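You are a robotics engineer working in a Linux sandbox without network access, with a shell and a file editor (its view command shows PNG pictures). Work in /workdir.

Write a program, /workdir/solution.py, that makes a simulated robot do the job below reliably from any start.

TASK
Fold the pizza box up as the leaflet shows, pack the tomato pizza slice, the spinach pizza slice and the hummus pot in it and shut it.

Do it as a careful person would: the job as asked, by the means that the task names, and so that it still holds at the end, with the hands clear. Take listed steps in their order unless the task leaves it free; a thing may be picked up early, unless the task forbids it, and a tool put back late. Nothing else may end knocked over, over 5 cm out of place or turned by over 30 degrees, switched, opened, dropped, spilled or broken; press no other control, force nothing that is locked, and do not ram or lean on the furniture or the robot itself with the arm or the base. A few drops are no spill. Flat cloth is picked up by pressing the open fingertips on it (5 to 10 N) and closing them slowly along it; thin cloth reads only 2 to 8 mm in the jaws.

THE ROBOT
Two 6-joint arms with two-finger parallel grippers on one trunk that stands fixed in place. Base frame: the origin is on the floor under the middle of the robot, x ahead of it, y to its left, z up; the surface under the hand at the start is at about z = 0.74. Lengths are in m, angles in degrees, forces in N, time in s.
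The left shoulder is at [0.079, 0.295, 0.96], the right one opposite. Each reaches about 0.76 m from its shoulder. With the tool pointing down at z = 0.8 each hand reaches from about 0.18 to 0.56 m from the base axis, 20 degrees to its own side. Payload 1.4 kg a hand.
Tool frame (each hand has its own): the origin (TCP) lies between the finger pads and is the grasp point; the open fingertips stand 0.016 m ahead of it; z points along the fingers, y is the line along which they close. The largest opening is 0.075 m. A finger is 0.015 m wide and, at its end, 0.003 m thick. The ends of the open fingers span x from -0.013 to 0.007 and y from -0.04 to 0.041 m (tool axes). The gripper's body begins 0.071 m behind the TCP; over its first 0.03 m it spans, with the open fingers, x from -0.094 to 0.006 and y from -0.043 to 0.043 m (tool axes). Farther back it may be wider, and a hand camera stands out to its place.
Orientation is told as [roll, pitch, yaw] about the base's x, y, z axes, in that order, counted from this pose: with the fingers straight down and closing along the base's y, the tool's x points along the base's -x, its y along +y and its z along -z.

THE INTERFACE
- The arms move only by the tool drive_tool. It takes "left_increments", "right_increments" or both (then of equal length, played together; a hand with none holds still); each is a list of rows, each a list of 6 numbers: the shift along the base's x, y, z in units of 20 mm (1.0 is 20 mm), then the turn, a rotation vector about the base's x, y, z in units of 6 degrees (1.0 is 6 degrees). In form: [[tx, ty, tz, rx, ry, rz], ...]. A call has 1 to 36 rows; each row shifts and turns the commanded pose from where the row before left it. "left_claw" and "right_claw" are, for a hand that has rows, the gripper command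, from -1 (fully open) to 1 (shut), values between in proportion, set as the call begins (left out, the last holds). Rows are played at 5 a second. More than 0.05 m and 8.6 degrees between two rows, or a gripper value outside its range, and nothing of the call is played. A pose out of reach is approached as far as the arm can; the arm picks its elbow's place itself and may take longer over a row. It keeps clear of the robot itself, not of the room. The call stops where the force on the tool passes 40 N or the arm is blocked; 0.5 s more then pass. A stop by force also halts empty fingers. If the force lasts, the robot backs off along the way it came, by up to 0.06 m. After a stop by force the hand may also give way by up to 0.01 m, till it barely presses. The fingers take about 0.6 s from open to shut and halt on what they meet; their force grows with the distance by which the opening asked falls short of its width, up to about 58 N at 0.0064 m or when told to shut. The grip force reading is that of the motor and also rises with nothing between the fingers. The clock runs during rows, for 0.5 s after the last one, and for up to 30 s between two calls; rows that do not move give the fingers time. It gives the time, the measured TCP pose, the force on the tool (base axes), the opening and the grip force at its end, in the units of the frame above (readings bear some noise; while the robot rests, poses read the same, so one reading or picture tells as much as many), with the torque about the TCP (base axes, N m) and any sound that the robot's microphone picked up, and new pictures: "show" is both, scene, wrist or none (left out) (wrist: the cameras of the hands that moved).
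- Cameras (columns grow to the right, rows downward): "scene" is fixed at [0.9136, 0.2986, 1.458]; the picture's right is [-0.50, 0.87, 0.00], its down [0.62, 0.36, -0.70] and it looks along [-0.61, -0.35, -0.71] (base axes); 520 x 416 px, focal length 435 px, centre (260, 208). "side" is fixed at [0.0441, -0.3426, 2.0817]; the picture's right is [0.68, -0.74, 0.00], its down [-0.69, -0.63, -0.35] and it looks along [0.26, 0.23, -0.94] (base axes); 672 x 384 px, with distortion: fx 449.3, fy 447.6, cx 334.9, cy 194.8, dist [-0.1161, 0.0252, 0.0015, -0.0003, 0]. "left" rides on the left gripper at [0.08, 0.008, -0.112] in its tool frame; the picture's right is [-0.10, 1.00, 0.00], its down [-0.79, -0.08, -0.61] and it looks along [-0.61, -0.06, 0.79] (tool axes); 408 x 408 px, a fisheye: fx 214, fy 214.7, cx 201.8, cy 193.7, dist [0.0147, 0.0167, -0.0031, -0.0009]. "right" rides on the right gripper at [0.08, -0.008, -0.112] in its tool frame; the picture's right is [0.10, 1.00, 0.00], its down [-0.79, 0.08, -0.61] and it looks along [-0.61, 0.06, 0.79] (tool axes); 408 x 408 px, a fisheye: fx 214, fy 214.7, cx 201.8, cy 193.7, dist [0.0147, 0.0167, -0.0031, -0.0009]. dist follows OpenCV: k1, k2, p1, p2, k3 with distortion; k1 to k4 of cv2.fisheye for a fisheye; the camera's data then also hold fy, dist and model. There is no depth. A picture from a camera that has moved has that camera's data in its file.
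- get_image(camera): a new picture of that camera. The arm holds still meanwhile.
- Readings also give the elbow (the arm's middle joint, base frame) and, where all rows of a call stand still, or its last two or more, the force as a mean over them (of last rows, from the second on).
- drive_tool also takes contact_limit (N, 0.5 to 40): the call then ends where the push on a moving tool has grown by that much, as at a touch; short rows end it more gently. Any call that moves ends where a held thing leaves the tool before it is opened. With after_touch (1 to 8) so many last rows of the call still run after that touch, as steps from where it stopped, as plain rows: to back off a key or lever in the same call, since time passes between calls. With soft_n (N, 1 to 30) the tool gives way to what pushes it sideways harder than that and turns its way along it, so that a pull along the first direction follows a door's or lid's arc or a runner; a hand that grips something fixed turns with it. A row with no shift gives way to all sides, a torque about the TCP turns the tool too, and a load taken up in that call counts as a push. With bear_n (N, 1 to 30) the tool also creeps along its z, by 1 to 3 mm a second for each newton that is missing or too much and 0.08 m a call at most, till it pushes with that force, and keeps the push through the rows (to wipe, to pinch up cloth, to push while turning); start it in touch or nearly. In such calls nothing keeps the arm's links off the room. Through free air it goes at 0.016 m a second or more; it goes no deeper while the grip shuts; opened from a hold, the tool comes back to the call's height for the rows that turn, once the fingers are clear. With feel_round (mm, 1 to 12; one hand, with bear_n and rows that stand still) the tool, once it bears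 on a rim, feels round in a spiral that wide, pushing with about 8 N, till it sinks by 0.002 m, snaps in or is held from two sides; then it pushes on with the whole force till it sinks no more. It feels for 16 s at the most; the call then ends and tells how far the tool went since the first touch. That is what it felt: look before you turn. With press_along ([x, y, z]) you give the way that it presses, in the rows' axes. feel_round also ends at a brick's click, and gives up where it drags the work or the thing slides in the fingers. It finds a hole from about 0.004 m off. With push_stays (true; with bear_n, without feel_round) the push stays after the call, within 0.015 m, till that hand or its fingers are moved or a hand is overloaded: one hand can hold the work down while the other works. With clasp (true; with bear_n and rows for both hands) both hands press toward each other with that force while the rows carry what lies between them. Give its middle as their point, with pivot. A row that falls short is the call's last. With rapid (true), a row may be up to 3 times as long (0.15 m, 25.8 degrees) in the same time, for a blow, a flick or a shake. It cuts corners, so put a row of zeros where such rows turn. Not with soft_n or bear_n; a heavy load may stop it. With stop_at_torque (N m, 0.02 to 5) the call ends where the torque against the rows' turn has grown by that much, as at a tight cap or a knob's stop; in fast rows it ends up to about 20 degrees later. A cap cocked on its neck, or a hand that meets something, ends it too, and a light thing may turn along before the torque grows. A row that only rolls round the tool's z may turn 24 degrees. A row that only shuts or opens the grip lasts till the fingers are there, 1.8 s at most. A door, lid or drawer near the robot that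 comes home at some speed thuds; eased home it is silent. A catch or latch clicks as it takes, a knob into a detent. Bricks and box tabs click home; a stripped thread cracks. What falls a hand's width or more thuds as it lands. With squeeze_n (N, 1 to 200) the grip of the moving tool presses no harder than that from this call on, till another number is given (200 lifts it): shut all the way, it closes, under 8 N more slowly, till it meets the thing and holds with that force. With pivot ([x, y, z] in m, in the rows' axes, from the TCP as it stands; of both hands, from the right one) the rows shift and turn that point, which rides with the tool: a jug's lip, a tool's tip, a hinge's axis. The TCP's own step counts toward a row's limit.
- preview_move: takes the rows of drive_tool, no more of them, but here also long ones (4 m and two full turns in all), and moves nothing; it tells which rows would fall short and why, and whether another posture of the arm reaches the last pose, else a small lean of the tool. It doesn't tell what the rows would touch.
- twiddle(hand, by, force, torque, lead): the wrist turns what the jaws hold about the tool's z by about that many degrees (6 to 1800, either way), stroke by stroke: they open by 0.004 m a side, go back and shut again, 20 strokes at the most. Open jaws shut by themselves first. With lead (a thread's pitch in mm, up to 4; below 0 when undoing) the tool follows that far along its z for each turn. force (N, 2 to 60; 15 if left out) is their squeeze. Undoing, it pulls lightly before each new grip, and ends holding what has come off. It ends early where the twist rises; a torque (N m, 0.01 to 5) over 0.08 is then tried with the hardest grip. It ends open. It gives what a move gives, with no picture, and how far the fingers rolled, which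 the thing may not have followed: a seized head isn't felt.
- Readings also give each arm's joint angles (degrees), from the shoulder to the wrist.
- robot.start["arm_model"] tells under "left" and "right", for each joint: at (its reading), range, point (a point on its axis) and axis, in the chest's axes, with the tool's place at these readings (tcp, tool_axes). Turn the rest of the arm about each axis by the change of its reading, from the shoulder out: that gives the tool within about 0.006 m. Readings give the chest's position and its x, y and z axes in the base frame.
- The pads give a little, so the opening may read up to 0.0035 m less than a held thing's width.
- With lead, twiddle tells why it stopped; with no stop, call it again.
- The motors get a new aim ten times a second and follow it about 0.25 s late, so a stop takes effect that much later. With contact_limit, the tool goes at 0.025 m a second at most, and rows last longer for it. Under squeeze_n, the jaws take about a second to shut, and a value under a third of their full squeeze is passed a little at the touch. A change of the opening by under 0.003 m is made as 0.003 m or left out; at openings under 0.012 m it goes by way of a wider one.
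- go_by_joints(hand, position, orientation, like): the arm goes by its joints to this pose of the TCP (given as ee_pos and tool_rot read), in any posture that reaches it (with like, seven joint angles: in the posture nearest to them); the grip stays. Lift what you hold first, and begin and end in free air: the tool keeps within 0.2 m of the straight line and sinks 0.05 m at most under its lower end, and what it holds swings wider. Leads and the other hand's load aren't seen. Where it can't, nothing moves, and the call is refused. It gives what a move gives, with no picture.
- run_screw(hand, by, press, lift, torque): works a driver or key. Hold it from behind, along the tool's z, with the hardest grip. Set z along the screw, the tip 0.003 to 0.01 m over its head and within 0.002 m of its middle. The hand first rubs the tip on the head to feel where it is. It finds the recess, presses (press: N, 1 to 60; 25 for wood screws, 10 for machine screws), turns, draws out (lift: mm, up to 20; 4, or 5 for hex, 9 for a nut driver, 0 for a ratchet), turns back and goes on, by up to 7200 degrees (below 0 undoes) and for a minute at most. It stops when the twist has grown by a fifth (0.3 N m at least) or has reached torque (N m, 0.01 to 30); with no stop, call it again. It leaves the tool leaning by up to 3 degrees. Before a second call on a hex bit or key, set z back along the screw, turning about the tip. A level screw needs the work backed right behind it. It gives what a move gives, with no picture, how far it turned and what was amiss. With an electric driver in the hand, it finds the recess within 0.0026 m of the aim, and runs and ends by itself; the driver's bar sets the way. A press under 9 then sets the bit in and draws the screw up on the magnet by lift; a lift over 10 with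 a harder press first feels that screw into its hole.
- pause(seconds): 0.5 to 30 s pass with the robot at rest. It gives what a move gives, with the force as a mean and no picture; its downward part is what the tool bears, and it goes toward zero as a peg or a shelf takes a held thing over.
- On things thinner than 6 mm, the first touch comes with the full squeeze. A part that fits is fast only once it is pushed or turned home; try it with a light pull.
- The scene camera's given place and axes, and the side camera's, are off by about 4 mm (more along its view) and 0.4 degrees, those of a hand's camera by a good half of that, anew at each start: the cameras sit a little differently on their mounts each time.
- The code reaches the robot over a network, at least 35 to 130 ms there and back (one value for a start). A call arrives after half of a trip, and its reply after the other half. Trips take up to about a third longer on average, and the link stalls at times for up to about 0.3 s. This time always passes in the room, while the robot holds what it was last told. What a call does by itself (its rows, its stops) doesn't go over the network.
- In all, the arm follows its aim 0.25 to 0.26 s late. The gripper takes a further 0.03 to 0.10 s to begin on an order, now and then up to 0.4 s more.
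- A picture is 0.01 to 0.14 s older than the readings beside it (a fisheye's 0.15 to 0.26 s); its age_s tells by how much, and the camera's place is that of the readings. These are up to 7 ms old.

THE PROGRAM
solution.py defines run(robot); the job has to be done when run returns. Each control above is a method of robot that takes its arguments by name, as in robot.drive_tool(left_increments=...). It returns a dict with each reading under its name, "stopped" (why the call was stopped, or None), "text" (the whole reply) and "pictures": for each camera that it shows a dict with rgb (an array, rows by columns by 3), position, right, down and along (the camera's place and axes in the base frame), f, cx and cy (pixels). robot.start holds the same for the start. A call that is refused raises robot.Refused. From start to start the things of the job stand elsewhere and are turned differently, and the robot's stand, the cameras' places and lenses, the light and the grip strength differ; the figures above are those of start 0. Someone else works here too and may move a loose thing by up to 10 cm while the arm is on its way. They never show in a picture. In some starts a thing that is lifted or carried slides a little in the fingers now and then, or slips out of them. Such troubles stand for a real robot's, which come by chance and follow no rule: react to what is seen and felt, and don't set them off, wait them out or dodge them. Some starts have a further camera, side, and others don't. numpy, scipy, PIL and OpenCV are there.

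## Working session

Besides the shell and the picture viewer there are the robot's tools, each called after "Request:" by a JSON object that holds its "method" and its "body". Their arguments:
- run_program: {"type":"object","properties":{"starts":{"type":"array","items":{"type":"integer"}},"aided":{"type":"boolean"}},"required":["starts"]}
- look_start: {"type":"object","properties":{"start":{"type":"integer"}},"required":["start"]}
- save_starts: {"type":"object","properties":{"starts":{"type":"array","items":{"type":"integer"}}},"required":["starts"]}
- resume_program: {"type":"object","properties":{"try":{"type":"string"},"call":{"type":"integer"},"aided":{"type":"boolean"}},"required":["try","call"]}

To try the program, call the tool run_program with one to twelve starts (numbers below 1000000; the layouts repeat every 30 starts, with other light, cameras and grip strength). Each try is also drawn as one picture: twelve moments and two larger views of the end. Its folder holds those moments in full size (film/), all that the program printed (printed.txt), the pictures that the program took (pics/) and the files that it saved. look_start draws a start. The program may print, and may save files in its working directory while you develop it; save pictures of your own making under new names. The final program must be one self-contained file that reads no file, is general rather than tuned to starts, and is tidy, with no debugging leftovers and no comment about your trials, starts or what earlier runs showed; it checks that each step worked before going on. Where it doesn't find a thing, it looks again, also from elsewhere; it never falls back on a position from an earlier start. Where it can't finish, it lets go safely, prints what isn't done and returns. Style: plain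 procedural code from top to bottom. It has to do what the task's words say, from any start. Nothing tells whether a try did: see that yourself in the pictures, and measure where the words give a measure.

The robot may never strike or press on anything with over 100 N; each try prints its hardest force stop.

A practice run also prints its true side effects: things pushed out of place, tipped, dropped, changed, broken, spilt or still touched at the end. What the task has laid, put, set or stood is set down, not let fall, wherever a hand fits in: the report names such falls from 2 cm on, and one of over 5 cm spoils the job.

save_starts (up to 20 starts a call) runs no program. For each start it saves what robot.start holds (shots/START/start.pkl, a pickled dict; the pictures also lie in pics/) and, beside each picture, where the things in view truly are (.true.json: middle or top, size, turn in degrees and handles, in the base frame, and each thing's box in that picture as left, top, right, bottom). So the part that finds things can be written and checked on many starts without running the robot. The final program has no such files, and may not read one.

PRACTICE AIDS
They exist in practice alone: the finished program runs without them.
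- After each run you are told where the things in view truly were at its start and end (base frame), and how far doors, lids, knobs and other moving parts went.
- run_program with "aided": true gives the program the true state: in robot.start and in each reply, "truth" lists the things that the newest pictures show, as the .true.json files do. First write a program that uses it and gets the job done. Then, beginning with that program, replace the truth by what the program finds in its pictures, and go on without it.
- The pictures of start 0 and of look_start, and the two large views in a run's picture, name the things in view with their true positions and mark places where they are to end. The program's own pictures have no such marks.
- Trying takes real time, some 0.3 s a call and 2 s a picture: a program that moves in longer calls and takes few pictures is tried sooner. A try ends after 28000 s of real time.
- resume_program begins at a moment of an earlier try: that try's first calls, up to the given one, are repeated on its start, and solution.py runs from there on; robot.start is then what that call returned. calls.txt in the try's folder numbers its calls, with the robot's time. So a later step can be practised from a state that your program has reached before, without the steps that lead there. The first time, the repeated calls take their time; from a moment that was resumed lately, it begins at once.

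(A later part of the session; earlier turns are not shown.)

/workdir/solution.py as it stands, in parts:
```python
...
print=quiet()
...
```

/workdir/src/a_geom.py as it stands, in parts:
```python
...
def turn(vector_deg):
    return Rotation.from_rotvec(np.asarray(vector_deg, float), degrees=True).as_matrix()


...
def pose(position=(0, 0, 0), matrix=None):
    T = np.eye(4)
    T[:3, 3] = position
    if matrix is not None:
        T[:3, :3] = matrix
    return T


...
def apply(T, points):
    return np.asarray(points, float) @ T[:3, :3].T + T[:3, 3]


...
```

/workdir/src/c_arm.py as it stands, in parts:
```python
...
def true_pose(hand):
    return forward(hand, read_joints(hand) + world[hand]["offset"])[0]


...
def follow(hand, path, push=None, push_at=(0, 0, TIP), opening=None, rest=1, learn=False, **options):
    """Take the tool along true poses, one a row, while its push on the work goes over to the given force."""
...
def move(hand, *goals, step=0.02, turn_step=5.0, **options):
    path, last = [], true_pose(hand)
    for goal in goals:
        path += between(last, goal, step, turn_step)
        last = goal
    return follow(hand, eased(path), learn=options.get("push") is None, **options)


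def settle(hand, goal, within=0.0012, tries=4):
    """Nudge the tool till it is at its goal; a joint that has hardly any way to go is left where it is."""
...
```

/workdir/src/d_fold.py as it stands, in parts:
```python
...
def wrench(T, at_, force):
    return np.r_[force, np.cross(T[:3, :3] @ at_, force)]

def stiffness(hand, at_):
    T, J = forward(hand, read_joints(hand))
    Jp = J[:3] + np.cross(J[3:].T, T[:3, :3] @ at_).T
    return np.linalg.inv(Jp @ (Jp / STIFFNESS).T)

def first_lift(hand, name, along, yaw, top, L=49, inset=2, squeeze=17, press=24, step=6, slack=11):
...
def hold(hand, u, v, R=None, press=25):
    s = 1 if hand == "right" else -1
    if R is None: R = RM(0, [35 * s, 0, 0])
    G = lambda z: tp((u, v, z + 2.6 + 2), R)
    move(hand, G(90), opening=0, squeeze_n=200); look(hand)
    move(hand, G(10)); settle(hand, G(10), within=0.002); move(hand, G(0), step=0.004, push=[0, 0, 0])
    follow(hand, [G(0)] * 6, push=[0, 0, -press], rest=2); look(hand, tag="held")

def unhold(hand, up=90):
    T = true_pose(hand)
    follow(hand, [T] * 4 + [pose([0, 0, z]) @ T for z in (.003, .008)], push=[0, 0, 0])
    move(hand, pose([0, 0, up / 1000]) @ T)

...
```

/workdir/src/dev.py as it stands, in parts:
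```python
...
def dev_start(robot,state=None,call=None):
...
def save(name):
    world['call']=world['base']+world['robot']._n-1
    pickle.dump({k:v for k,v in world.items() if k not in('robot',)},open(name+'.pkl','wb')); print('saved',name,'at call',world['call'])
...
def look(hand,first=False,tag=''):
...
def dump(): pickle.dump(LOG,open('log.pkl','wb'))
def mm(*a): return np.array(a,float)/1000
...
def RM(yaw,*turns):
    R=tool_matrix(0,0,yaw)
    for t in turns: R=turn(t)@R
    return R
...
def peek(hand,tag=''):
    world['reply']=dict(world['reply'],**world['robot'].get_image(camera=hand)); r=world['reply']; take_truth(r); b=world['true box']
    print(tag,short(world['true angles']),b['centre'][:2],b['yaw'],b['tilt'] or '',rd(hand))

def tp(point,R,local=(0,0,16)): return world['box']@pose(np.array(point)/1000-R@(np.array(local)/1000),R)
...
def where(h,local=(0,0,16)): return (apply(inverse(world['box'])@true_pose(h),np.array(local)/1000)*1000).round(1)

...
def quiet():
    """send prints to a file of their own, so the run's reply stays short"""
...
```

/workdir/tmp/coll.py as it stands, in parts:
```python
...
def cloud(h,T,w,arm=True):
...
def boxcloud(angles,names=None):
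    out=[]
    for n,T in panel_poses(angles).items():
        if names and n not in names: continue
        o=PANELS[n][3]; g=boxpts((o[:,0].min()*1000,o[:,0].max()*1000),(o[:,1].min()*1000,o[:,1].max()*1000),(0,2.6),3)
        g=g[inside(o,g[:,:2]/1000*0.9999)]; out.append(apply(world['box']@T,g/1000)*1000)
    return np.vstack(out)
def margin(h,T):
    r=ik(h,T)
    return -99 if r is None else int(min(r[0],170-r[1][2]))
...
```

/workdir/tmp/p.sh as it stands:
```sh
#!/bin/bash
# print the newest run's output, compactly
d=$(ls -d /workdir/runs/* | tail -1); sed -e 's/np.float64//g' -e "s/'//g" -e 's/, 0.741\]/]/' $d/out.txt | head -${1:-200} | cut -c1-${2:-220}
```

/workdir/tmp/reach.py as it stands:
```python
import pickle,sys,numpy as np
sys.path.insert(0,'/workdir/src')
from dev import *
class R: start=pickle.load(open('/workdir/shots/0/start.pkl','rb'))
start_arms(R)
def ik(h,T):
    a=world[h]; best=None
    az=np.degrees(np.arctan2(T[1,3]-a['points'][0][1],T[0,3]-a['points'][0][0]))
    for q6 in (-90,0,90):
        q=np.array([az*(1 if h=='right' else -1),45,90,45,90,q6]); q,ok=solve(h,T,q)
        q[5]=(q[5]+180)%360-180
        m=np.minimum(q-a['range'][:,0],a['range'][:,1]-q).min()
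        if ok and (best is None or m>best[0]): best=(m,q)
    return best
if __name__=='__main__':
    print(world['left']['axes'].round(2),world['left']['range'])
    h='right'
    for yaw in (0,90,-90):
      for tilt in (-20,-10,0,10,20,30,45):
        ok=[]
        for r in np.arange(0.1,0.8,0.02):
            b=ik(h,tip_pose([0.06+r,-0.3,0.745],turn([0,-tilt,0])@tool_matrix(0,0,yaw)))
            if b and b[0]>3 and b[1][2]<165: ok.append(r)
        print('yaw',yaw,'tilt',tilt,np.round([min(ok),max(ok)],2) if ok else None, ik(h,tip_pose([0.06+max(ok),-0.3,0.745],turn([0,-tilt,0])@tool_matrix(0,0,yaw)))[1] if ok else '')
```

```bash
cd /workdir; ls runs/030_start28/film runs/030_start28/pics | head -60; cat tmp/mont.py
```

```text
runs/030_start28/film:
00_328s.png
01_346s.png
02_346s.png
03_365s.png
04_385s.png
05_385s.png
06_409s.png
07_409s.png
08_433s.png
09_458s.png
10_458s.png
11_462s.png

runs/030_start28/pics:
267_right.json
267_right.png
272_left.json
272_left.png
278_left.json
278_left.png
282_right.json
282_right.png
284_right.json
284_right.png
286_right.json
286_right.png
288_right.json
288_right.png
290_right.json
290_right.png
293_right.json
293_right.png
295_right.json
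295_right.png
297_right.json
297_right.png
300_right.json
300_right.png
303_right.json
303_right.png
307_right.json
307_right.png
309_right.json
309_right.png
311_right.json
311_right.png
313_right.json
313_right.png
315_right.json
315_right.png
317_right.json
317_right.png
319_right.json
319_right.png
322_right.json
322_right.png
326_right.json
326_right.png
328_right.json
import sys,cv2,numpy as np
# usage: mont.py cols scale file[:x0,y0,x1,y1] ...
cols=int(sys.argv[1]); sc=float(sys.argv[2]); ims=[]
for f in sys.argv[3:]:
    f,_,c=f.partition(':'); im=cv2.imread(f)
    if c: x0,y0,x1,y1=map(int,c.split(',')); im=im[y0:y1,x0:x1]
    im=cv2.resize(im,None,fx=sc,fy=sc,interpolation=cv2.INTER_CUBIC); cv2.putText(im,f.split('/')[-1][:-4],(3,14),0,0.5,(0,0,255),1); ims.append(im)
H=max(i.shape[0] for i in ims);W=max(i.shape[1] for i in ims)
ims=[cv2.copyMakeBorder(i,0,H-i.shape[0],0,W-i.shape[1],0) for i in ims]
while len(ims)%cols: ims.append(ims[0]*0)
cv2.imwrite('/workdir/tmp/a.png',np.vstack([np.hstack(ims[r:r+cols]) for r in range(0,len(ims),cols)]))
```

View /workdir/runs/030_start28/film.png

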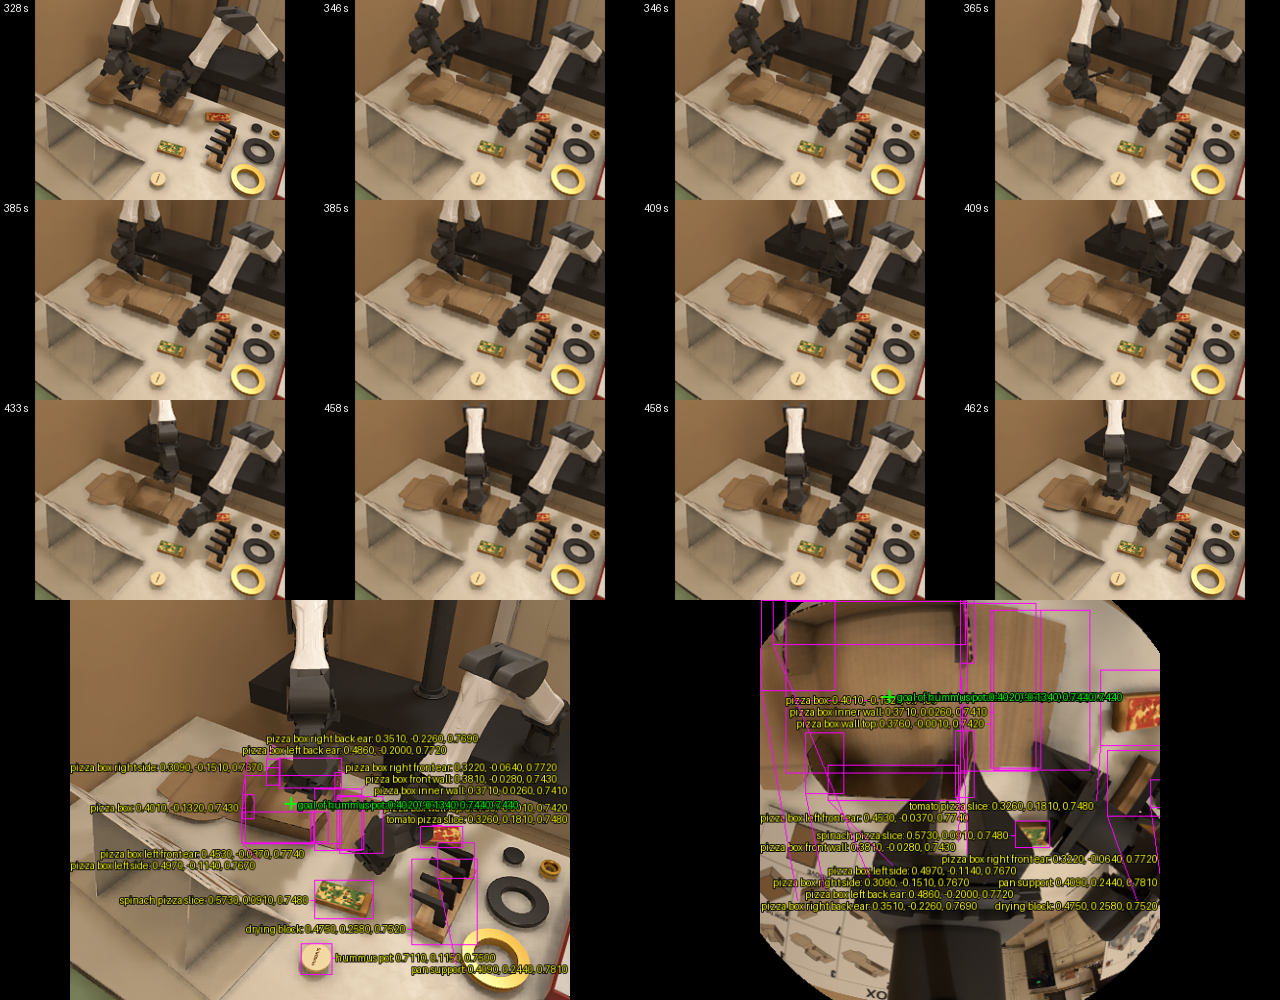

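```bash
cd /workdir/tmp; cat > chain.py <<'E'
import numpy as np
from scipy.optimize import brentq
k=0.0049
c=lambda a:np.cos(np.radians(a)); s_=lambda a:np.sin(np.radians(a))
def M(a,s0=0): return k*min(a-s0,a-0.66*(a-20))
def A(m,s0=0): return max(m/k+s0,(m/k-13.2)/0.34)
def state(a1,a3,s=37):
    N=M(a3,14)/s*1000
    def f(t):
        Mt=N*(s+6.8*(c(a3)+t*s_(a3)))/1000; a2=min(A(Mt),92)
        return Mt+N*49*(c(a2+a3)+t*s_(a2+a3))/1000-M(a1),a2
    try: t=brentq(lambda t:f(t)[0],-2,4)
    except: t=np.nan
    a2=f(t)[1]; th=a1+a2+a3
    P=np.array([81.5+49*c(a1)+6.8*c(a1+a2)+s*c(th)+1.3*s_(th),1.3+49*s_(a1)+6.8*s_(a1+a2)+s*s_(th)-1.3*c(th)])
    F=N*np.array([-s_(th)+t*c(th),c(th)+t*s_(th)])
    return a1,round(a2),a3,round(th),round(t,2),P.round(0),F.round(1)
for a1,a3 in ((5,17),(10,20),(15,22),(25,26),(40,29),(55,31),(70,33),(80,35),(85,38),(88,42),(88,48),(88,55),(88,62),(88,70)): print(state(a1,a3))
E
python3 chain.py
cat > frontchk.py <<'E'
from coll import *
import itertools
world['box']=pose([.40,-.132,0.74],turn([0,0,11]))
L=[tp((0,v,z),RM(0,[-l,0,0]),(0,-w/2,16)) for v,z,l,w in ((70,75,30,50),(42,55,28,50),(45,25,5,40),(72,13,0,10))]
print([margin('left',T) for T in L])
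t=cKDTree(np.vstack([cloud('left',T,w) for T,w in zip(L,(50,50,40,10))]))
W=cKDTree(boxcloud({'far side':80,'near side':80,'far back ear':82,'near back ear':82},['far side','near side','far back ear','near back ear']))
for u,v,yaw,lean in itertools.product((0,),(-20,-35,-50),(0,90,-90),(15,25,35)):
    H=tp((u,v,4),RM(yaw,[lean,0,0])); A=cloud('right',H,0)
    if A is not None: print(u,v,yaw,lean,margin('right',H),int(t.query(A)[0].min()),int(W.query(A)[0].min()))
E
python3 frontchk.py
```

```text
(5, 3, 17, 25, -1.46, array([171.,  21.]), array([-0.7,  0.1]))
(10, 7, 20, 37, -1.05, array([167.,  33.]), array([-1.1,  0.1]))
(15, 9, 22, 46, -0.57, array([162.,  42.]), array([-1.2,  0.3]))
(25, 14, 26, 65, -0.41, array([148.,  59.]), array([-1.7,  0.1]))
(40, 17, 29, 86, -0.28, array([127.,  75.]), array([-2. , -0.4]))
(55, 20, 31, 106, -0.11, array([103.,  84.]), array([-2.1, -0.8]))
(70, 26, 33, 129, 0.09, array([75., 84.]), array([-2.1, -1.4]))
(80, 34, 35, 149, 0.22, array([56., 76.]), array([-2. , -2.1]))
(85, 44, 38, 167, 0.3, array([46., 65.]), array([-1.6, -2.9]))
(88, 58, 42, 188, 0.46, array([41., 51.]), array([-1.2, -3.8]))
(88, 67, 48, 203, 0.66, array([42., 40.]), array([-0.9, -4.6]))
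(88, 80, 55, 223, 1.1, array([49., 27.]), array([-0.5, -6.3]))
(88, 92, 62, 242, 1.83, array([58., 18.]), array([ 0.1, -9.5]))
(88, 92, 70, 250, 2.34, array([63., 16.]), array([  0.7, -12.5]))
[67, 65, 30, 24]
0 -20 0 15 49 24 19
0 -20 0 25 50 41 13
0 -20 0 35 49 58 6
0 -20 90 15 40 1 49
0 -20 90 25 35 0 38
0 -20 90 35 30 10 26
0 -20 -90 15 29 3 28
0 -20 -90 25 34 18 19
0 -20 -90 35 39 44 14
0 -35 0 15 49 39 18
0 -35 0 25 49 56 6
0 -35 0 35 47 73 0
0 -35 90 15 37 0 37
0 -35 90 25 32 4 28
0 -35 90 35 27 24 20
0 -35 -90 15 31 9 23
0 -35 -90 25 36 33 19
0 -35 -90 35 42 57 17
0 -50 0 15 48 54 6
0 -50 0 25 48 71 1
0 -50 0 35 45 88 0
0 -50 90 15 35 1 27
0 -50 90 25 30 19 22
0 -50 90 35 24 39 20
0 -50 -90 15 34 23 22
0 -50 -90 25 39 48 21
0 -50 -90 35 44 65 20
```

```bash
cd /workdir; cat >> src/d_fold.py <<'E'

def front(hand="left", u=-5, tilt=0):
    B = world["box"][:3, :3]
    def G(v, z, lean, w): return tp((u, v, z), RM(0, [0, -tilt, 0], [-lean, 0, 0]), (0, -w / 2, 16))
    move(hand, G(196, 70, 30, 0), opening=0, squeeze_n=200); move(hand, G(196, 30, 30, 0)); look(hand)
    move(hand, G(196, 5, 30, 0), step=0.008); settle(hand, G(196, 3, 30, 0), within=0.002); peek(hand, f"down {where(hand)}")
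    way = np.array([(196, 3, 30, 0, 0, 0), (183, 3, 30, 0, -1, 0), (179, 15, 30, 0, -1.2, 0), (174, 29, 30, 0, -1.3, 0), (168, 39.5, 30, 0, -1.5, 0), (152, 58.5, 30, 0, -1.8, 0), (130, 75, 30, 0, -2, -.4),
                    (105, 84, 30, 20, -2.1, -.8), (77, 84, 30, 40, -2.1, -1.4), (57, 76, 30, 55, -2, -2.1), (46, 65, 30, 55, -1.6, -2.9), (41, 51, 26, 50, -1.5, -3.6),
                    (42, 40, 17, 44.5, -3, -3.6), (49, 27, 5, 35, -3, -3.3), (58, 18, 0, 25.5, -2, -2.4), (66, 14, 0, 17, -1, -1.5), (71, 13, 0, 12, 0, -1)])
    extra = np.zeros(3)
    for a, b in zip(way, way[1:]):
        rows = [a + (b - a) * f for f in (.25, .5, .75, 1)]
        poses = [G(*r[:4]) for r in rows]; at_ = mm(0, -b[3] / 2, 16)
        follow(hand, poses, push=[B @ [0, *r[4:]] + extra for r in rows], push_at=at_, opening=b[3] / 1000)
        T = true_pose(hand); e = apply(poses[-1], at_) - apply(T, at_)
        d = np.clip(stiffness(hand, at_) @ e * 0.4, -1, 1); extra += d; world[hand]["push"] += wrench(T, at_, d)
        peek(hand, f"aim {b[:2]} at {where(hand, at_ * 1000)} F {(B.T @ world[hand]['push'][:3]).round(1)}")
        print('     ', [l for l in world['reply']['text'].split('\n') if 'ound' in l or 'click' in l])
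    save('rolled')
    follow(hand, [poses[-1]] * 6, opening=0, squeeze_n=25, push=[0, 0, -2]); print([l for l in world['reply']['text'].split('\n') if 'ound' in l or 'click' in l]); peek(hand, "squeezed")
    T = true_pose(hand)
    follow(hand, [T] * 4, opening=0.035, squeeze_n=200); peek(hand, "opened")
    move(hand, pose([0, 0, 0.08]) @ T); look(hand)
E
cat > solution.py <<'E'
import sys; sys.path.insert(0,'/workdir/src')
from d_fold import *
print=quiet()
def run(robot):
    dev_start(robot,'/workdir/runs/030_start28/ears.pkl')
    move('right',tp((-10,-35,110),RM(0,[17,0,0])))
    hold('right',-10,-35,RM(0,[17,0,0]),press=22)
    unhold('left',40); save('prefront')
    front(); save('front')
    dump()
E
```

```text
(no output)
```

Request:
{"method": "resume_program", "body": {"try": "030_start28", "call": 317, "aided": true}}

```text
start 28: the program ran to its end; ended at 521 s after 52 calls; force stops 0; side effects: pz box is still touched; picture: runs/031_start28/film.png
truly, at the start (base frame, m): pizza box middle [0.387, -0.124, 0.741], turned -176.0 degrees; tomato pizza slice middle [0.326, 0.181, 0.748], turned -153.0 degrees; pizza box inside top [0.387, -0.126, 0.743], turned -176.0 degrees; spinach pizza slice middle [0.573, 0.091, 0.748], turned 11.0 degrees; hummus pot middle [0.711, 0.115, 0.75], turned -168.0 degrees; pizza box right side middle [0.271, -0.133, 0.741], turned to 0.0 degrees (shut 90.0, open 0.0); burner body middle [0.463, 0.58, 0.788], turned -90.0 degrees; pizza box right front ear middle [0.263, -0.026, 0.741], turned to -0.0 degrees (shut 90.0, open 0.0); small flame crown middle [0.298, 0.412, 0.75], turned -90.0 degrees; pizza box front wall middle [0.379, -0.018, 0.741], turned to -0.0 degrees (shut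 90.0, open 0.0); pizza box wall top middle [0.377, 0.01, 0.741], turned to -0.0 degrees (shut 90.0, open 0.0); pizza box right back ear middle [0.28, -0.238, 0.741], turned to 0.0 degrees (shut 90.0, open 0.0); pizza box back wall middle [0.395, -0.23, 0.741], turned to -0.0 degrees (shut 90.0, open 0.0); pizza box inner wall middle [0.375, 0.037, 0.741], turned to 0.0 degrees (shut 90.0, open 0.0); enamel ring middle [0.408, 0.377, 0.747], turned -90.0 degrees; small enamel disc middle [0.298, 0.34, 0.747], turned -90.0 degrees
truly, at the end (base frame, m): pizza box middle [0.402, -0.133, 0.741], turned -169.0 degrees; tomato pizza slice middle [0.326, 0.181, 0.748], turned -153.0 degrees; pizza box inside top [0.402, -0.135, 0.743], turned -169.0 degrees; spinach pizza slice middle [0.573, 0.091, 0.748], turned 11.0 degrees; hummus pot middle [0.711, 0.115, 0.75], turned -168.0 degrees; pizza box back wall middle [0.422, -0.238, 0.742], turned to 0.2 degrees (shut 90.0, open 0.0); pizza box right back ear middle [0.351, -0.227, 0.769], turned to 81.6 degrees (shut 90.0, open 0.0); pizza box inner wall middle [0.383, -0.034, 0.806], turned to 66.8 degrees (shut 90.0, open 0.0); pizza box left back ear middle [0.485, -0.201, 0.771], turned to 81.4 degrees (shut 90.0, open 0.0); pizza box right side middle [0.309, -0.151, 0.766], turned to 83.7 degrees (shut 90.0, open 0.0); pizza box wall top middle [0.38, -0.022, 0.783], turned to 5.7 degrees (shut 90.0, open 0.0); pizza box left side middle [0.496, -0.115, 0.766], turned to 79.3 degrees (shut 90.0, open 0.0); pizza box front wall middle [0.384, -0.038, 0.761], turned to 52.2 degrees (shut 90.0, open 0.0); pizza box right front ear middle [0.322, -0.065, 0.769], turned to 82.5 degrees (shut 90.0, open 0.0); pizza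 box left front ear middle [0.453, -0.038, 0.771], turned to 79.2 degrees (shut 90.0, open 0.0); pizza box lid middle [0.441, -0.337, 0.742], turned to -0.2 degrees (shut 90.0, open 0.0)
truly, parts that move: pizza box right side turns from 90 (shut) to 0 (open) degrees: 0 at the start, 0 to 91.2 on the way, 83.7 at the end; pizza box right front ear turns from 90 (shut) to 0 (open) degrees: -0 at the start, -7.4 to 156.4 on the way, 82.5 at the end; pizza box front wall turns from 90 (shut) to 0 (open) degrees: -0 at the start, -5 to 92.6 on the way, 52.2 at the end; pizza box wall top turns from 90 (shut) to 0 (open) degrees: -0 at the start, -4.4 to 17.1 on the way, 5.7 at the end; pizza box right back ear turns from 90 (shut) to 0 (open) degrees: 0 at the start, -7.4 to 156.1 on the way, 81.6 at the end; pizza box back wall turns from 90 (shut) to 0 (open) degrees: -0 at the start, -0.9 to 0.6 on the way, 0.2 at the end; pizza box inner wall turns from 90 (shut) to 0 (open) degrees: 0 at the start, 0 to 120.2 on the way, 66.8 at the end; pizza box left side turns from 90 (shut) to 0 (open) degrees: 78.9 at the start, 75 to 90.8 on the way, 79.3 at the end
```

```bash
cd /workdir; tmp/p.sh 100 200 | grep -v '^ *\[\]'
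```

```text
look  right 193 / 213 corr [0.1 2.1 5.3] tips [[-9.7, -33.4, 98.0], [-9.7, -33.4, 98.0]] {ns: 83, nfe: 82, front: -3, top: -4, nbe: 82, inner: 6, fs: 78, fbe: 82, ffe: 78, fw: 13, nw: 12, flap: 16} [0
look held right 118 / 141 corr [1.4 0.9 1.7] tips [[-7.7, -35.9, 4.1], [-7.7, -35.9, 4.1]] {front: 0, inner: 4} [0.402, -0.132] -169.0 0 F [-1.8, 0.0, 21.5] g 42.1
saved prefront at call 326
look  left 133 / 158 corr [ 1.9  2.2 -0.9] tips [[-3.3, 198.0, 28.6], [-3.3, 198.0, 28.6]] {top: -2, inner: 10} [0.402, -0.132] -169.0 0 F [0.0, -0.1, 3.1] g 43.3
down [ -5.1 196.2   4. ] {} [0.402, -0.132] -169.0  w 0.0 g 43.2 F [0.6, 0.0, 2.9]
aim [183.   3.] at [ -5.1 185.5   3.2] F [-0.  -1.5 -0.4] {} [0.402, -0.132] -169.0  w 0.0 g 43.4 F [-5.6, 5.3, 4.1]
aim [179.  15.] at [ -4.8 183.7  11.5] F [-0.1 -2.  -0.2] {top: 1, inner: 16} [0.402, -0.132] -169.0  w 0.0 g 42.8 F [0.0, 3.5, -4.5]
aim [174.  29.] at [ -4.6 178.9  26.1] F [-0.2 -2.5 -0.2] {front: 4, top: 5, inner: 22} [0.402, -0.132] -169.0  w 0.0 g 42.8 F [-0.6, 5.2, -3.5]
aim [168.   39.5] at [ -5.  172.   38.1] F [-0.3 -3.2 -0.4] {front: 8, top: 8, inner: 28} [0.402, -0.133] -169.0  w 0.0 g 42.7 F [-0.3, 5.8, -3.5]
aim [152.   58.5] at [ -5.1 151.7  58.6] F [-0.3 -3.4 -0.4] {front: 17, top: 14, inner: 39} [0.402, -0.133] -169.0  w 0.0 g 42.9 F [-0.7, 4.4, -3.9]
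aim [130.  75.] at [ -5.1 125.2  77. ] F [-0.2 -3.1 -0.6] {front: 40, top: 13} [0.402, -0.133] -169.0  w 0.0 g 42.7 F [-6.3, 7.9, 2.5]
aim [105.  84.] at [-5.1 99.2 87.7] F [-0.2 -2.6 -1. ] {ns: 82, nfe: 84, front: 63, top: 11, inner: 34, fs: 76, ffe: 81} [0.402, -0.133] -169.0  w 20.0 g 0.1 F [-6.7, 7.4, 1.8]
aim [77. 84.] at [-5.8 72.3 88.6] F [-0.1 -2.3 -1.7] {nfe: 88, front: 82, top: 9, inner: 32, ffe: 87} [0.402, -0.133] -169.0  w 40.0 g 0.0 F [-6.2, 5.5, 3.7]
aim [57. 76.] at [-5.1 52.1 82.1] F [ 0.  -2.1 -2.7] {nfe: 97, front: 91, top: 12, inner: 39, ffe: 94} [0.402, -0.133] -169.0  w 54.8 g 0.1 F [-5.5, 5.5, 5.1]
aim [46. 65.] at [-4.7 43.8 69.5] F [ 0.1 -1.8 -3.9] {ns: 81, nfe: 106, front: 93, top: 17, inner: 54, ffe: 100} [0.402, -0.133] -169.0  w 55.1 g 0.4 F [-5.9, 7.0, 5.4]
aim [41. 51.] at [-5.2 42.3 62.3] F [ 0.2 -2.7 -5.6] {inner: 64, fs: 77, ffe: 101} [0.402, -0.133] -169.0  w 49.9 g 0.1 F [-6.3, 9.3, 10.1]
aim [42. 40.] at [-4.9 39.  57.4] F [ 0.3 -5.2 -6.6] {nfe: 104, inner: 72, fs: 79} [0.402, -0.133] -169.0  w 44.7 g 0.0 F [-7.3, 12.4, 10.5]
aim [49. 27.] at [-4.7 44.8 53.3] F [ 0.4 -6.  -7.3] {nfe: 100, top: 11, inner: 86, fs: 80, ffe: 99} [0.402, -0.133] -169.0  w 36.2 g 8.6 F [-7.9, 13.4, 13.5]
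aim [58. 18.] at [-4.3 52.2 51.1] F [ 0.4 -5.7 -7.4] {nfe: 99, front: 92, inner: 92, fs: 81, ffe: 98} [0.402, -0.133] -169.0  w 29.0 g 16.4 F [-7.5, 13.1, 15.4]
aim [66. 14.] at [-3.4 61.1 51.6] F [ 0.3 -5.5 -7.5] {ns: 83, nfe: 96, top: 7, inner: 102, fs: 82, ffe: 95} [0.402, -0.133] -169.0  w 20.6 g 17.9 F [2.8, 1.1, 14.8]
aim [71. 13.] at [-3.4 68.1 50.9] F [ 0.3 -5.5 -8. ] {ns: 85, nfe: 92, front: 91, top: 12, inner: 115, fs: 84, ffe: 91} [0.402, -0.133] -169.0  w 12.2 g 4.1 F [4.2, -1.3, 17.6]
saved rolled at call 363
squeezed {top: 11, inner: 120} [0.402, -0.133] -169.0  w 11.0 g 20.5 F [-6.6, 8.3, 13.7]
opened {nfe: 89, front: 87, inner: 103, fs: 83, ffe: 89} [0.402, -0.133] -169.0  w 34.8 g 0.2 F [4.8, -4.2, 1.8]
look  left 32 / 49 corr [0. 0. 0.] tips [[-4.1, 62.7, 123.1], [-3.9, 97.5, 122.7]] {ns: 84, nfe: 82, front: 52, top: 6, inner: 67, fs: 79, ffe: 79} [0.402, -0.133] -169.0 0 F [-4.4, 3.8, -2.2] g 0.1
saved front at call 369
```

```bash
cd /workdir; grep -n "first_lift" runs/028_start28/solution.py; cat > solution.py <<'E'
import sys; sys.path.insert(0,'/workdir/src')
from d_fold import *
print=quiet()
def run(robot):
    dev_start(robot,'/workdir/runs/025_start28/b.pkl')
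    first_lift('right','top',0,0,48,L=53.6); save('top')
    move('right',tp((-10,-35,110),RM(0,[17,0,0])))
    hold('right',-10,-35,RM(0,[17,0,0]),press=22)
    front(upto=11)
    dump()
E
python3 - <<'E'
s=open('/workdir/src/d_fold.py').read()
s=s.replace('def front(hand="left", u=-5, tilt=0):','def front(hand="left", u=-5, tilt=0, upto=99):').replace("for a, b in zip(way, way[1:]):","for a, b in zip(way, way[1:upto]):")
s=s.replace("        print('     ', [l for l in world['reply']['text'].split('\\n') if 'ound' in l or 'click' in l])\n","    if upto < 99: return\n")
open('/workdir/src/d_fold.py','w').write(s)
E
```

```text
6:    first_lift('right','inner',0,0,42,L=47)
7:    first_lift('right','flap',0,0,42,L=40)
8:    first_lift('right','far wing',-220,90,42,L=40.6)
9:    first_lift('right','near wing',-220,90,42,L=40.6); save('lifted')
```

Request:
{"method": "resume_program", "body": {"try": "025_start28", "call": 53, "aided": true}}

```text
start 28: the program ran to its end; ended at 163 s after 62 calls; force stops 0; side effects: pz box is still touched; pz box inner is still touched; picture: runs/032_start28/film.png
truly, at the start (base frame, m): pizza box middle [0.387, -0.124, 0.741], turned -176.0 degrees; tomato pizza slice middle [0.326, 0.181, 0.748], turned -153.0 degrees; pizza box inside top [0.387, -0.126, 0.743], turned -176.0 degrees; spinach pizza slice middle [0.573, 0.091, 0.748], turned 11.0 degrees; hummus pot middle [0.711, 0.115, 0.75], turned -168.0 degrees; pizza box right side middle [0.271, -0.133, 0.741], turned to 0.0 degrees (shut 90.0, open 0.0); burner body middle [0.463, 0.58, 0.788], turned -90.0 degrees; pizza box right front ear middle [0.263, -0.026, 0.741], turned to -0.0 degrees (shut 90.0, open 0.0); small flame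 crown middle [0.298, 0.412, 0.75], turned -90.0 degrees; pizza box front wall middle [0.379, -0.018, 0.741], turned to -0.0 degrees (shut 90.0, open 0.0); pizza box wall top middle [0.377, 0.01, 0.741], turned to -0.0 degrees (shut 90.0, open 0.0); pizza box right back ear middle [0.28, -0.238, 0.741], turned to 0.0 degrees (shut 90.0, open 0.0); pizza box back wall middle [0.395, -0.23, 0.741], turned to -0.0 degrees (shut 90.0, open 0.0); pizza box inner wall middle [0.375, 0.037, 0.741], turned to 0.0 degrees (shut 90.0, open 0.0); enamel ring middle [0.408, 0.377, 0.747], turned -90.0 degrees; small enamel disc middle [0.298, 0.34, 0.747], turned -90.0 degrees
truly, at the end (base frame, m): pizza box middle [0.384, -0.125, 0.741], turned -175.0 degrees; tomato pizza slice middle [0.326, 0.181, 0.748], turned -153.0 degrees; pizza box inside top [0.384, -0.127, 0.743], turned -175.0 degrees; spinach pizza slice middle [0.573, 0.091, 0.748], turned 11.0 degrees; hummus pot middle [0.711, 0.115, 0.75], turned -168.0 degrees; pizza box wall top middle [0.379, -0.064, 0.79], turned to 6.7 degrees (shut 90.0, open 0.0); pizza box inner wall middle [0.381, -0.086, 0.806], turned to 29.3 degrees (shut 90.0, open 0.0); pizza box front wall middle [0.378, -0.053, 0.764], turned to 112.0 degrees (shut 90.0, open 0.0); pizza box back wall middle [0.393, -0.231, 0.741], turned to 0.1 degrees (shut 90.0, open 0.0); pizza box right side middle [0.269, -0.135, 0.748], turned to 15.9 degrees (shut 90.0, open 0.0); pizza box right back ear middle [0.278, -0.24, 0.748], turned to 0.0 degrees (shut 90.0, open 0.0); pizza box right front ear middle [0.26, -0.028, 0.748], turned to 0.0 degrees (shut 90.0, open 0.0); pizza box left side middle [0.499, -0.115, 0.748], turned to 16.0 degrees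 (shut 90.0, open 0.0); pizza box left front ear middle [0.489, -0.008, 0.748], turned to -0.0 degrees (shut 90.0, open 0.0); pizza box left back ear middle [0.508, -0.221, 0.748], turned to 0.1 degrees (shut 90.0, open 0.0); pizza box lid middle [0.402, -0.332, 0.742], turned to -0.1 degrees (shut 90.0, open 0.0)
truly, parts that move: pizza box right side turns from 90 (shut) to 0 (open) degrees: 0 at the start, 0 to 15.9 on the way, 15.9 at the end; pizza box right front ear turns from 90 (shut) to 0 (open) degrees: -0 at the start, -0 to -0 on the way, 0 at the end; pizza box front wall turns from 90 (shut) to 0 (open) degrees: -0 at the start, -0.2 to 112 on the way, 112 at the end; pizza box wall top turns from 90 (shut) to 0 (open) degrees: -0 at the start, -0.7 to 9.6 on the way, 6.7 at the end; pizza box right back ear turns from 90 (shut) to 0 (open) degrees: 0 at the start, 0 to 0.1 on the way, 0 at the end; pizza box back wall turns from 90 (shut) to 0 (open) degrees: -0 at the start, -0 to 0.1 on the way, 0.1 at the end; pizza box inner wall turns from 90 (shut) to 0 (open) degrees: 0 at the start, -0.1 to 44 on the way, 29.3 at the end; pizza box right lid wing turns from 90 (shut) to 0 (open) degrees: 0 at the start, 0 to 0 on the way, 0 at the end
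```

```bash
cd /workdir; tmp/p.sh 100 200 | grep -v '^look  '
```

```text
  pressed w 67.0 g 0.1 F [-3.8, -2.7, 13.0]
closed {} [0.384, -0.123] -175.0  w 55.1 g 7.2 F [3.7, 6.4, 10.2]
gripped {} [0.384, -0.123] -175.0  w 54.8 g 15.0 F [2.5, 5.0, 18.7]
  roll 12 {top: 7, inner: 7} [0.384, -0.123] -175.0  w 54.2 g 13.1 F [1.1, 3.3, 20.5]
  roll 24 {top: 9, inner: 18} [0.384, -0.123] -175.0  w 49.0 g 14.7 F [1.4, 4.3, 18.4]
  roll 36 {inner: 30} [0.384, -0.123] -175.0  w 48.1 g 13.2 F [1.5, 5.2, 16.4]
  roll 48 {top: 6, inner: 44} [0.384, -0.124] -175.0  w 42.9 g 14.5 F [0.5, 3.7, 18.6]
rolled 48 {} [0.384, -0.124] -175.0  w 42.9 g 14.5 F [0.5, 3.7, 18.6]
saved top at call 82
look held right 139 / 169 corr [1.2 1.8 1. ] tips [[-11.7, -34.7, 3.9], [-11.7, -34.7, 3.9]] {} [0.384, -0.125] -175.0 0 F [-2.4, 0.5, 20.1] g 42.8
down [ -3.9 196.3   4.2] {} [0.384, -0.125] -175.0  w 0.0 g 42.3 F [-2.6, 0.7, 2.4]
aim [183.   3.] at [ -3.4 181.7   3.9] F [-0.1 -0.9 -0. ] {} [0.384, -0.125] -175.0  w 0.0 g 42.6 F [-5.0, 4.4, 4.3]
aim [179.  15.] at [ -2.8 180.3  11.6] F [-0.3 -0.9  0.7] {front: 2, top: 1, inner: 19} [0.384, -0.125] -175.0  w 0.0 g 43.0 F [1.2, 2.1, -4.3]
aim [174.  29.] at [ -2.9 175.4  25.5] F [-0.4 -0.8  1.3] {front: 7, top: 4, inner: 24} [0.384, -0.125] -175.0  w 0.0 g 41.5 F [0.5, 2.5, -4.5]
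aim [168.   39.5] at [ -3.2 168.5  37.6] F [-0.6 -0.8  1.7] {front: 11, top: 6, inner: 28} [0.384, -0.125] -175.0  w 0.0 g 42.5 F [1.2, 1.7, -5.5]
aim [152.   58.5] at [ -3.2 153.7  56.3] F [-0.7 -1.2  1.9] {front: 21, top: 9, inner: 34} [0.384, -0.125] -175.0  w 0.0 g 42.8 F [1.4, 2.6, -5.5]
aim [130.  75.] at [ -5.2 132.6  73. ] F [-0.7 -1.6  1.6] {front: 39} [0.384, -0.125] -175.0  w 0.0 g 42.1 F [-0.5, 3.3, -3.4]
aim [105.  84.] at [ -6.7 104.8  87.3] F [-0.6 -2.   0.7] {front: 63, top: 8, inner: 30} [0.384, -0.125] -175.0  w 20.0 g 0.0 F [-5.9, 7.1, 0.4]
aim [77. 84.] at [-6.3 72.  91.3] F [-0.4 -1.9 -0.5] {front: 84} [0.384, -0.125] -175.0  w 39.7 g 0.2 F [-5.0, 6.5, 2.5]
aim [57. 76.] at [-5.2 49.5 84.9] F [-0.3 -1.4 -1.6] {front: 100, top: 7, inner: 29} [0.384, -0.125] -175.0  w 54.8 g 0.5 F [-5.5, 6.4, 3.5]
aim [46. 65.] at [-4.6 38.4 71.7] F [-0.3 -0.4 -2.6] {front: 112} [0.384, -0.125] -175.0  w 55.1 g 0.8 F [-4.9, 3.4, 4.3]
```

```bash
cd /workdir; python3 - <<'E'
s=open('/workdir/src/d_fold.py').read()
i=s.index('def front(')
s=s[:i]+'''def sounds(): return [l for l in world['reply']['text'].split('\\n') if 'ound' in l or 'click' in l] or ''

def front(hand="left", u=-5, tilt=0, upto=99):
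    B = world["box"][:3, :3]
    def G(v, z, lean, w): return tp((u, v, z), RM(0, [0, -tilt, 0], [-lean, 0, 0]), (0, -w / 2, 16))
    move(hand, G(196, 70, 30, 0), opening=0, squeeze_n=200); move(hand, G(196, 30, 30, 0)); look(hand)
    move(hand, G(196, 5, 30, 0), step=0.008); settle(hand, G(196, 3, 30, 0), within=0.002); peek(hand, f"down {where(hand)}")
    way = np.array([(196, 3, 30, 0, 0, 0), (183, 3, 30, 0, -1, 0), (179, 15, 30, 0, -1.5, 0), (174, 29, 30, 0, -2, 0), (168, 39.5, 30, 0, -2.3, 0), (152, 58.5, 30, 0, -2.5, 0), (130, 75, 30, 0, -2.3, -.4),
                    (105, 84, 30, 20, -2.1, -1), (77, 84, 32, 40, -2.1, -2), (59, 76, 34, 58, -2, -3.5), (49, 65, 35, 58, -1.8, -5), (44, 53, 35, 56, -1.5, -7), (43, 45, 28, 48, -2, -8),
                    (43, 35, 15, 43, -3, -8), (48, 25, 2, 36, -3, -8), (56, 18, 0, 28, -2, -9), (65, 14, 0, 19, -1, -10), (71, 13, 0, 12, 0, -10)])
    extra = np.zeros(3)
    for a, b in zip(way, way[1:upto]):
        for again in range(3):
            rows = [a + (b - a) * f for f in ((1, 1, 1) if again else (.25, .5, .75, 1))]
            poses = [G(*r[:4]) for r in rows]; at_ = mm(0, -b[3] / 2, 16)
            follow(hand, poses, push=[B @ [0, *r[4:]] + extra for r in rows], push_at=at_, opening=b[3] / 1000)
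            T = true_pose(hand); e = apply(poses[-1], at_) - apply(T, at_)
            d = np.clip(stiffness(hand, at_) @ e * 0.5, -1.5, 1.5); extra += d; world[hand]["push"] += wrench(T, at_, d)
            peek(hand, f"aim {b[:2]} at {where(hand, at_ * 1000)} F {(B.T @ world[hand]['push'][:3]).round(1)} {sounds()}")
            if e[2] > -0.005 or b[0] > 70 and b[1] > 20: break
    if upto < 99: return
    save('rolled')
    follow(hand, [poses[-1]] * 6, opening=0, squeeze_n=25, push=[0, 0, -14]); print(sounds()); peek(hand, "squeezed")
    T = true_pose(hand)
    follow(hand, [T] * 4, opening=0.035, squeeze_n=200); peek(hand, "opened")
    move(hand, pose([0, 0, 0.08]) @ T); look(hand)
'''
open('/workdir/src/d_fold.py','w').write(s)
E
cat > solution.py <<'E'
import sys; sys.path.insert(0,'/workdir/src')
from d_fold import *
print=quiet()
def run(robot):
    dev_start(robot,'/workdir/runs/031_start28/prefront.pkl')
    front(); save('front')
    dump()
E
```

```text
(no output)
```

Request:
{"method": "resume_program", "body": {"try": "031_start28", "call": 326, "aided": true}}

```text
start 28: the program ran to its end; ended at 525 s after 47 calls; force stops 0; side effects: none; picture: runs/033_start28/film.png
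truly, at the start (base frame, m): pizza box middle [0.387, -0.124, 0.741], turned -176.0 degrees; tomato pizza slice middle [0.326, 0.181, 0.748], turned -153.0 degrees; pizza box inside top [0.387, -0.126, 0.743], turned -176.0 degrees; spinach pizza slice middle [0.573, 0.091, 0.748], turned 11.0 degrees; hummus pot middle [0.711, 0.115, 0.75], turned -168.0 degrees; pizza box right side middle [0.271, -0.133, 0.741], turned to 0.0 degrees (shut 90.0, open 0.0); burner body middle [0.463, 0.58, 0.788], turned -90.0 degrees; pizza box right front ear middle [0.263, -0.026, 0.741], turned to -0.0 degrees (shut 90.0, open 0.0); small flame crown middle [0.298, 0.412, 0.75], turned -90.0 degrees; pizza box front wall middle [0.379, -0.018, 0.741], turned to -0.0 degrees (shut 90.0, open 0.0); pizza box wall top middle [0.377, 0.01, 0.741], turned to -0.0 degrees (shut 90.0, open 0.0); pizza box right back ear middle [0.28, -0.238, 0.741], turned to 0.0 degrees (shut 90.0, open 0.0); pizza box back wall middle [0.395, -0.23, 0.741], turned to -0.0 degrees (shut 90.0, open 0.0); pizza box inner wall middle [0.375, 0.037, 0.741], turned to 0.0 degrees (shut 90.0, open 0.0); enamel ring middle [0.408, 0.377, 0.747], turned -90.0 degrees; small enamel disc middle [0.298, 0.34, 0.747], turned -90.0 degrees
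truly, at the end (base frame, m): pizza box middle [0.401, -0.136, 0.741], turned -169.0 degrees; tomato pizza slice middle [0.326, 0.181, 0.748], turned -153.0 degrees; pizza box inside top [0.401, -0.137, 0.743], turned -169.0 degrees; spinach pizza slice middle [0.573, 0.091, 0.748], turned 11.0 degrees; hummus pot middle [0.711, 0.115, 0.75], turned -168.0 degrees; pizza box inner wall middle [0.383, -0.046, 0.798], turned to 72.0 degrees (shut 90.0, open 0.0); pizza box wall top middle [0.378, -0.025, 0.783], turned to 29.7 degrees (shut 90.0, open 0.0); pizza box back wall middle [0.422, -0.24, 0.742], turned to 0.8 degrees (shut 90.0, open 0.0); pizza box right back ear middle [0.351, -0.23, 0.769], turned to 80.8 degrees (shut 90.0, open 0.0); pizza box front wall middle [0.381, -0.041, 0.761], turned to 51.7 degrees (shut 90.0, open 0.0); pizza box left back ear middle [0.485, -0.203, 0.771], turned to 80.6 degrees (shut 90.0, open 0.0); pizza box right front ear middle [0.32, -0.068, 0.769], turned to 82.5 degrees (shut 90.0, open 0.0); pizza box right side middle [0.308, -0.154, 0.766], turned to 83.7 degrees (shut 90.0, open 0.0); pizza box left front ear middle [0.451, -0.04, 0.771], turned to 79.1 degrees (shut 90.0, open 0.0); pizza box left side middle [0.495, -0.117, 0.766], turned to 79.3 degrees (shut 90.0, open 0.0); pizza box lid middle [0.442, -0.339, 0.742], turned to -0.5 degrees (shut 90.0, open 0.0)
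truly, parts that move: pizza box right side turns from 90 (shut) to 0 (open) degrees: 0 at the start, 0 to 87.8 on the way, 83.7 at the end; pizza box right front ear turns from 90 (shut) to 0 (open) degrees: -0 at the start, -0 to 99.2 on the way, 82.5 at the end; pizza box front wall turns from 90 (shut) to 0 (open) degrees: -0 at the start, -2.9 to 91.7 on the way, 51.7 at the end; pizza box wall top turns from 90 (shut) to 0 (open) degrees: -0 at the start, -4.4 to 57.7 on the way, 29.7 at the end; pizza box right back ear turns from 90 (shut) to 0 (open) degrees: 0 at the start, 0 to 81.6 on the way, 80.8 at the end; pizza box back wall turns from 90 (shut) to 0 (open) degrees: -0 at the start, -0 to 0.8 on the way, 0.8 at the end; pizza box inner wall turns from 90 (shut) to 0 (open) degrees: 0 at the start, 0 to 124.5 on the way, 72 at the end; pizza box left front ear turns from 90 (shut) to 0 (open) degrees: 77.5 at the start, 77.5 to 96 on the way, 79.1 at the end
```

```bash
cd /workdir; tmp/p.sh 100 220 | grep -v '^look  ' | sed -e 's/\[0.40[0-9], -0.13[0-9]\] -169.0//' | tail -n +7
```

```text
aim [130.  75.] at [ -5.3 125.4  75.8] F [-0.2 -3.  -0.6]  {front: 40}   w 0.0 g 43.4 F [-5.6, 7.2, 2.0]
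aim [105.  84.] at [ -5.4 101.2  86.4] F [-0.1 -2.3 -1.1]  {ns: 82, nfe: 84, front: 61, top: 11, inner: 36, fs: 76, ffe: 80}   w 20.0 g 0.0 F [-6.7, 6.9, 1.9]
aim [77. 84.] at [-5.4 73.1 86.2] F [-0.1 -1.8 -2. ]  {nfe: 88, front: 82, top: 9, inner: 32, fs: 75, ffe: 87}   w 40.0 g 0.0 F [-5.2, 5.5, 3.5]
aim [59. 76.] at [-6.1 54.5 80.6] F [ 0.1 -1.3 -3.6]  {ns: 81, nfe: 96, front: 91, top: 11, inner: 39, ffe: 94}   w 58.0 g 0.5 F [0.4, 1.8, 7.2]
aim [49. 65.] at [-5.7 47.2 67.7] F [ 0.2 -1.  -5.3]  {nfe: 99, top: 15, inner: 58, fs: 77, ffe: 96}   w 58.0 g 0.4 F [-3.6, 4.4, 7.5]
aim [44. 53.] at [-5.7 46.  56.7] F [ 0.3 -1.8 -8.3]  {nfe: 98, top: 12, inner: 78, fs: 78}   w 55.1 g 0.8 F [-6.8, 8.3, 13.2]
aim [43. 45.] at [-5.5 42.9 49.4] F [  0.4  -2.8 -10.1]  {nfe: 97, top: 13, inner: 88, fs: 80, ffe: 95}   w 48.4 g 0.6 F [-6.9, 8.2, 13.6]
aim [43. 35.] at [-4.7 42.  37. ] F [  0.4  -3.9 -10.3]  {ns: 82, nfe: 91, top: 15, inner: 104, fs: 82, ffe: 91}   w 42.0 g 2.9 F [-6.2, 9.5, 12.3]
stopped: stopped in row 6 (left hand): the held thing left the tool; the commanded pose is now the measured one []
aim [48. 25.] at [-3.8 47.3 27.4] F [-0.1 -0.1 -0.3]  {ns: 85, nfe: 90, front: 90, top: 22, inner: 115, fs: 85, ffe: 90}   w 35.4 g 6.9 F [1.2, -0.1, -0.1]
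stopped: stopped in row 5 (left hand): the held thing left the tool; the commanded pose is now the measured one []
aim [56. 18.] at [-3.5 54.8 24.8] F [-0.1 -0.2 -1. ]  {ns: 86, top: 30, inner: 117, fs: 86}   w 28.4 g 2.9 F [-0.9, -0.5, 0.4]
aim [56. 18.] at [-5.6 55.8  4.2] F [  0.3  -2.5 -11.1]  {top: 27, inner: 124}   w 28.1 g 1.9 F [-0.8, 2.8, 10.3]
aim [65. 14.] at [-2.2 64.5  4.6] F [  0.   -1.1 -10.6]  {ns: 87, top: 40, fs: 87}   w 20.0 g 14.9 F [7.4, -7.7, 7.6]
aim [71. 13.] at [-2.  70.7  4.8] F [-0.2  0.2 -9.3]  {top: 52, inner: 122}   w 12.5 g 10.7 F [6.8, -7.0, 6.0]
saved rolled at call 367

squeezed {top: 58, inner: 121}   w 9.6 g 21.5 F [2.3, -1.4, 8.7]
opened {top: 56, inner: 120}   w 35.1 g 0.1 F [-2.1, 2.8, 0.3]
saved front at call 373
```

```bash
cd /workdir; ls runs/033_start28/pics | grep png | tail -6; f=($(ls runs/033_start28/pics/*.png | tail -8)); python3 tmp/mont.py 3 1.3 ${f[0]}:50,20,370,300 ${f[2]}:50,20,370,300 ${f[4]}:50,20,370,300 ${f[5]}:50,20,370,300 ${f[6]}:50,20,370,300 ${f[7]}:50,20,370,300; tail -12 runs/033_start28/calls.txt | cut -c1-200
```

```text
416_left.png
418_left.png
420_left.png
422_left.png
424_left.png
426_left.png
362 514.7 s drive_tool
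363 514.8 s get_image
364 516.6 s drive_tool
365 516.7 s get_image
366 518.5 s drive_tool
367 518.6 s get_image
368 521.0 s drive_tool
369 521.1 s get_image
370 522.9 s drive_tool
371 523.0 s get_image
372 525.2 s drive_tool
373 525.3 s get_image
```

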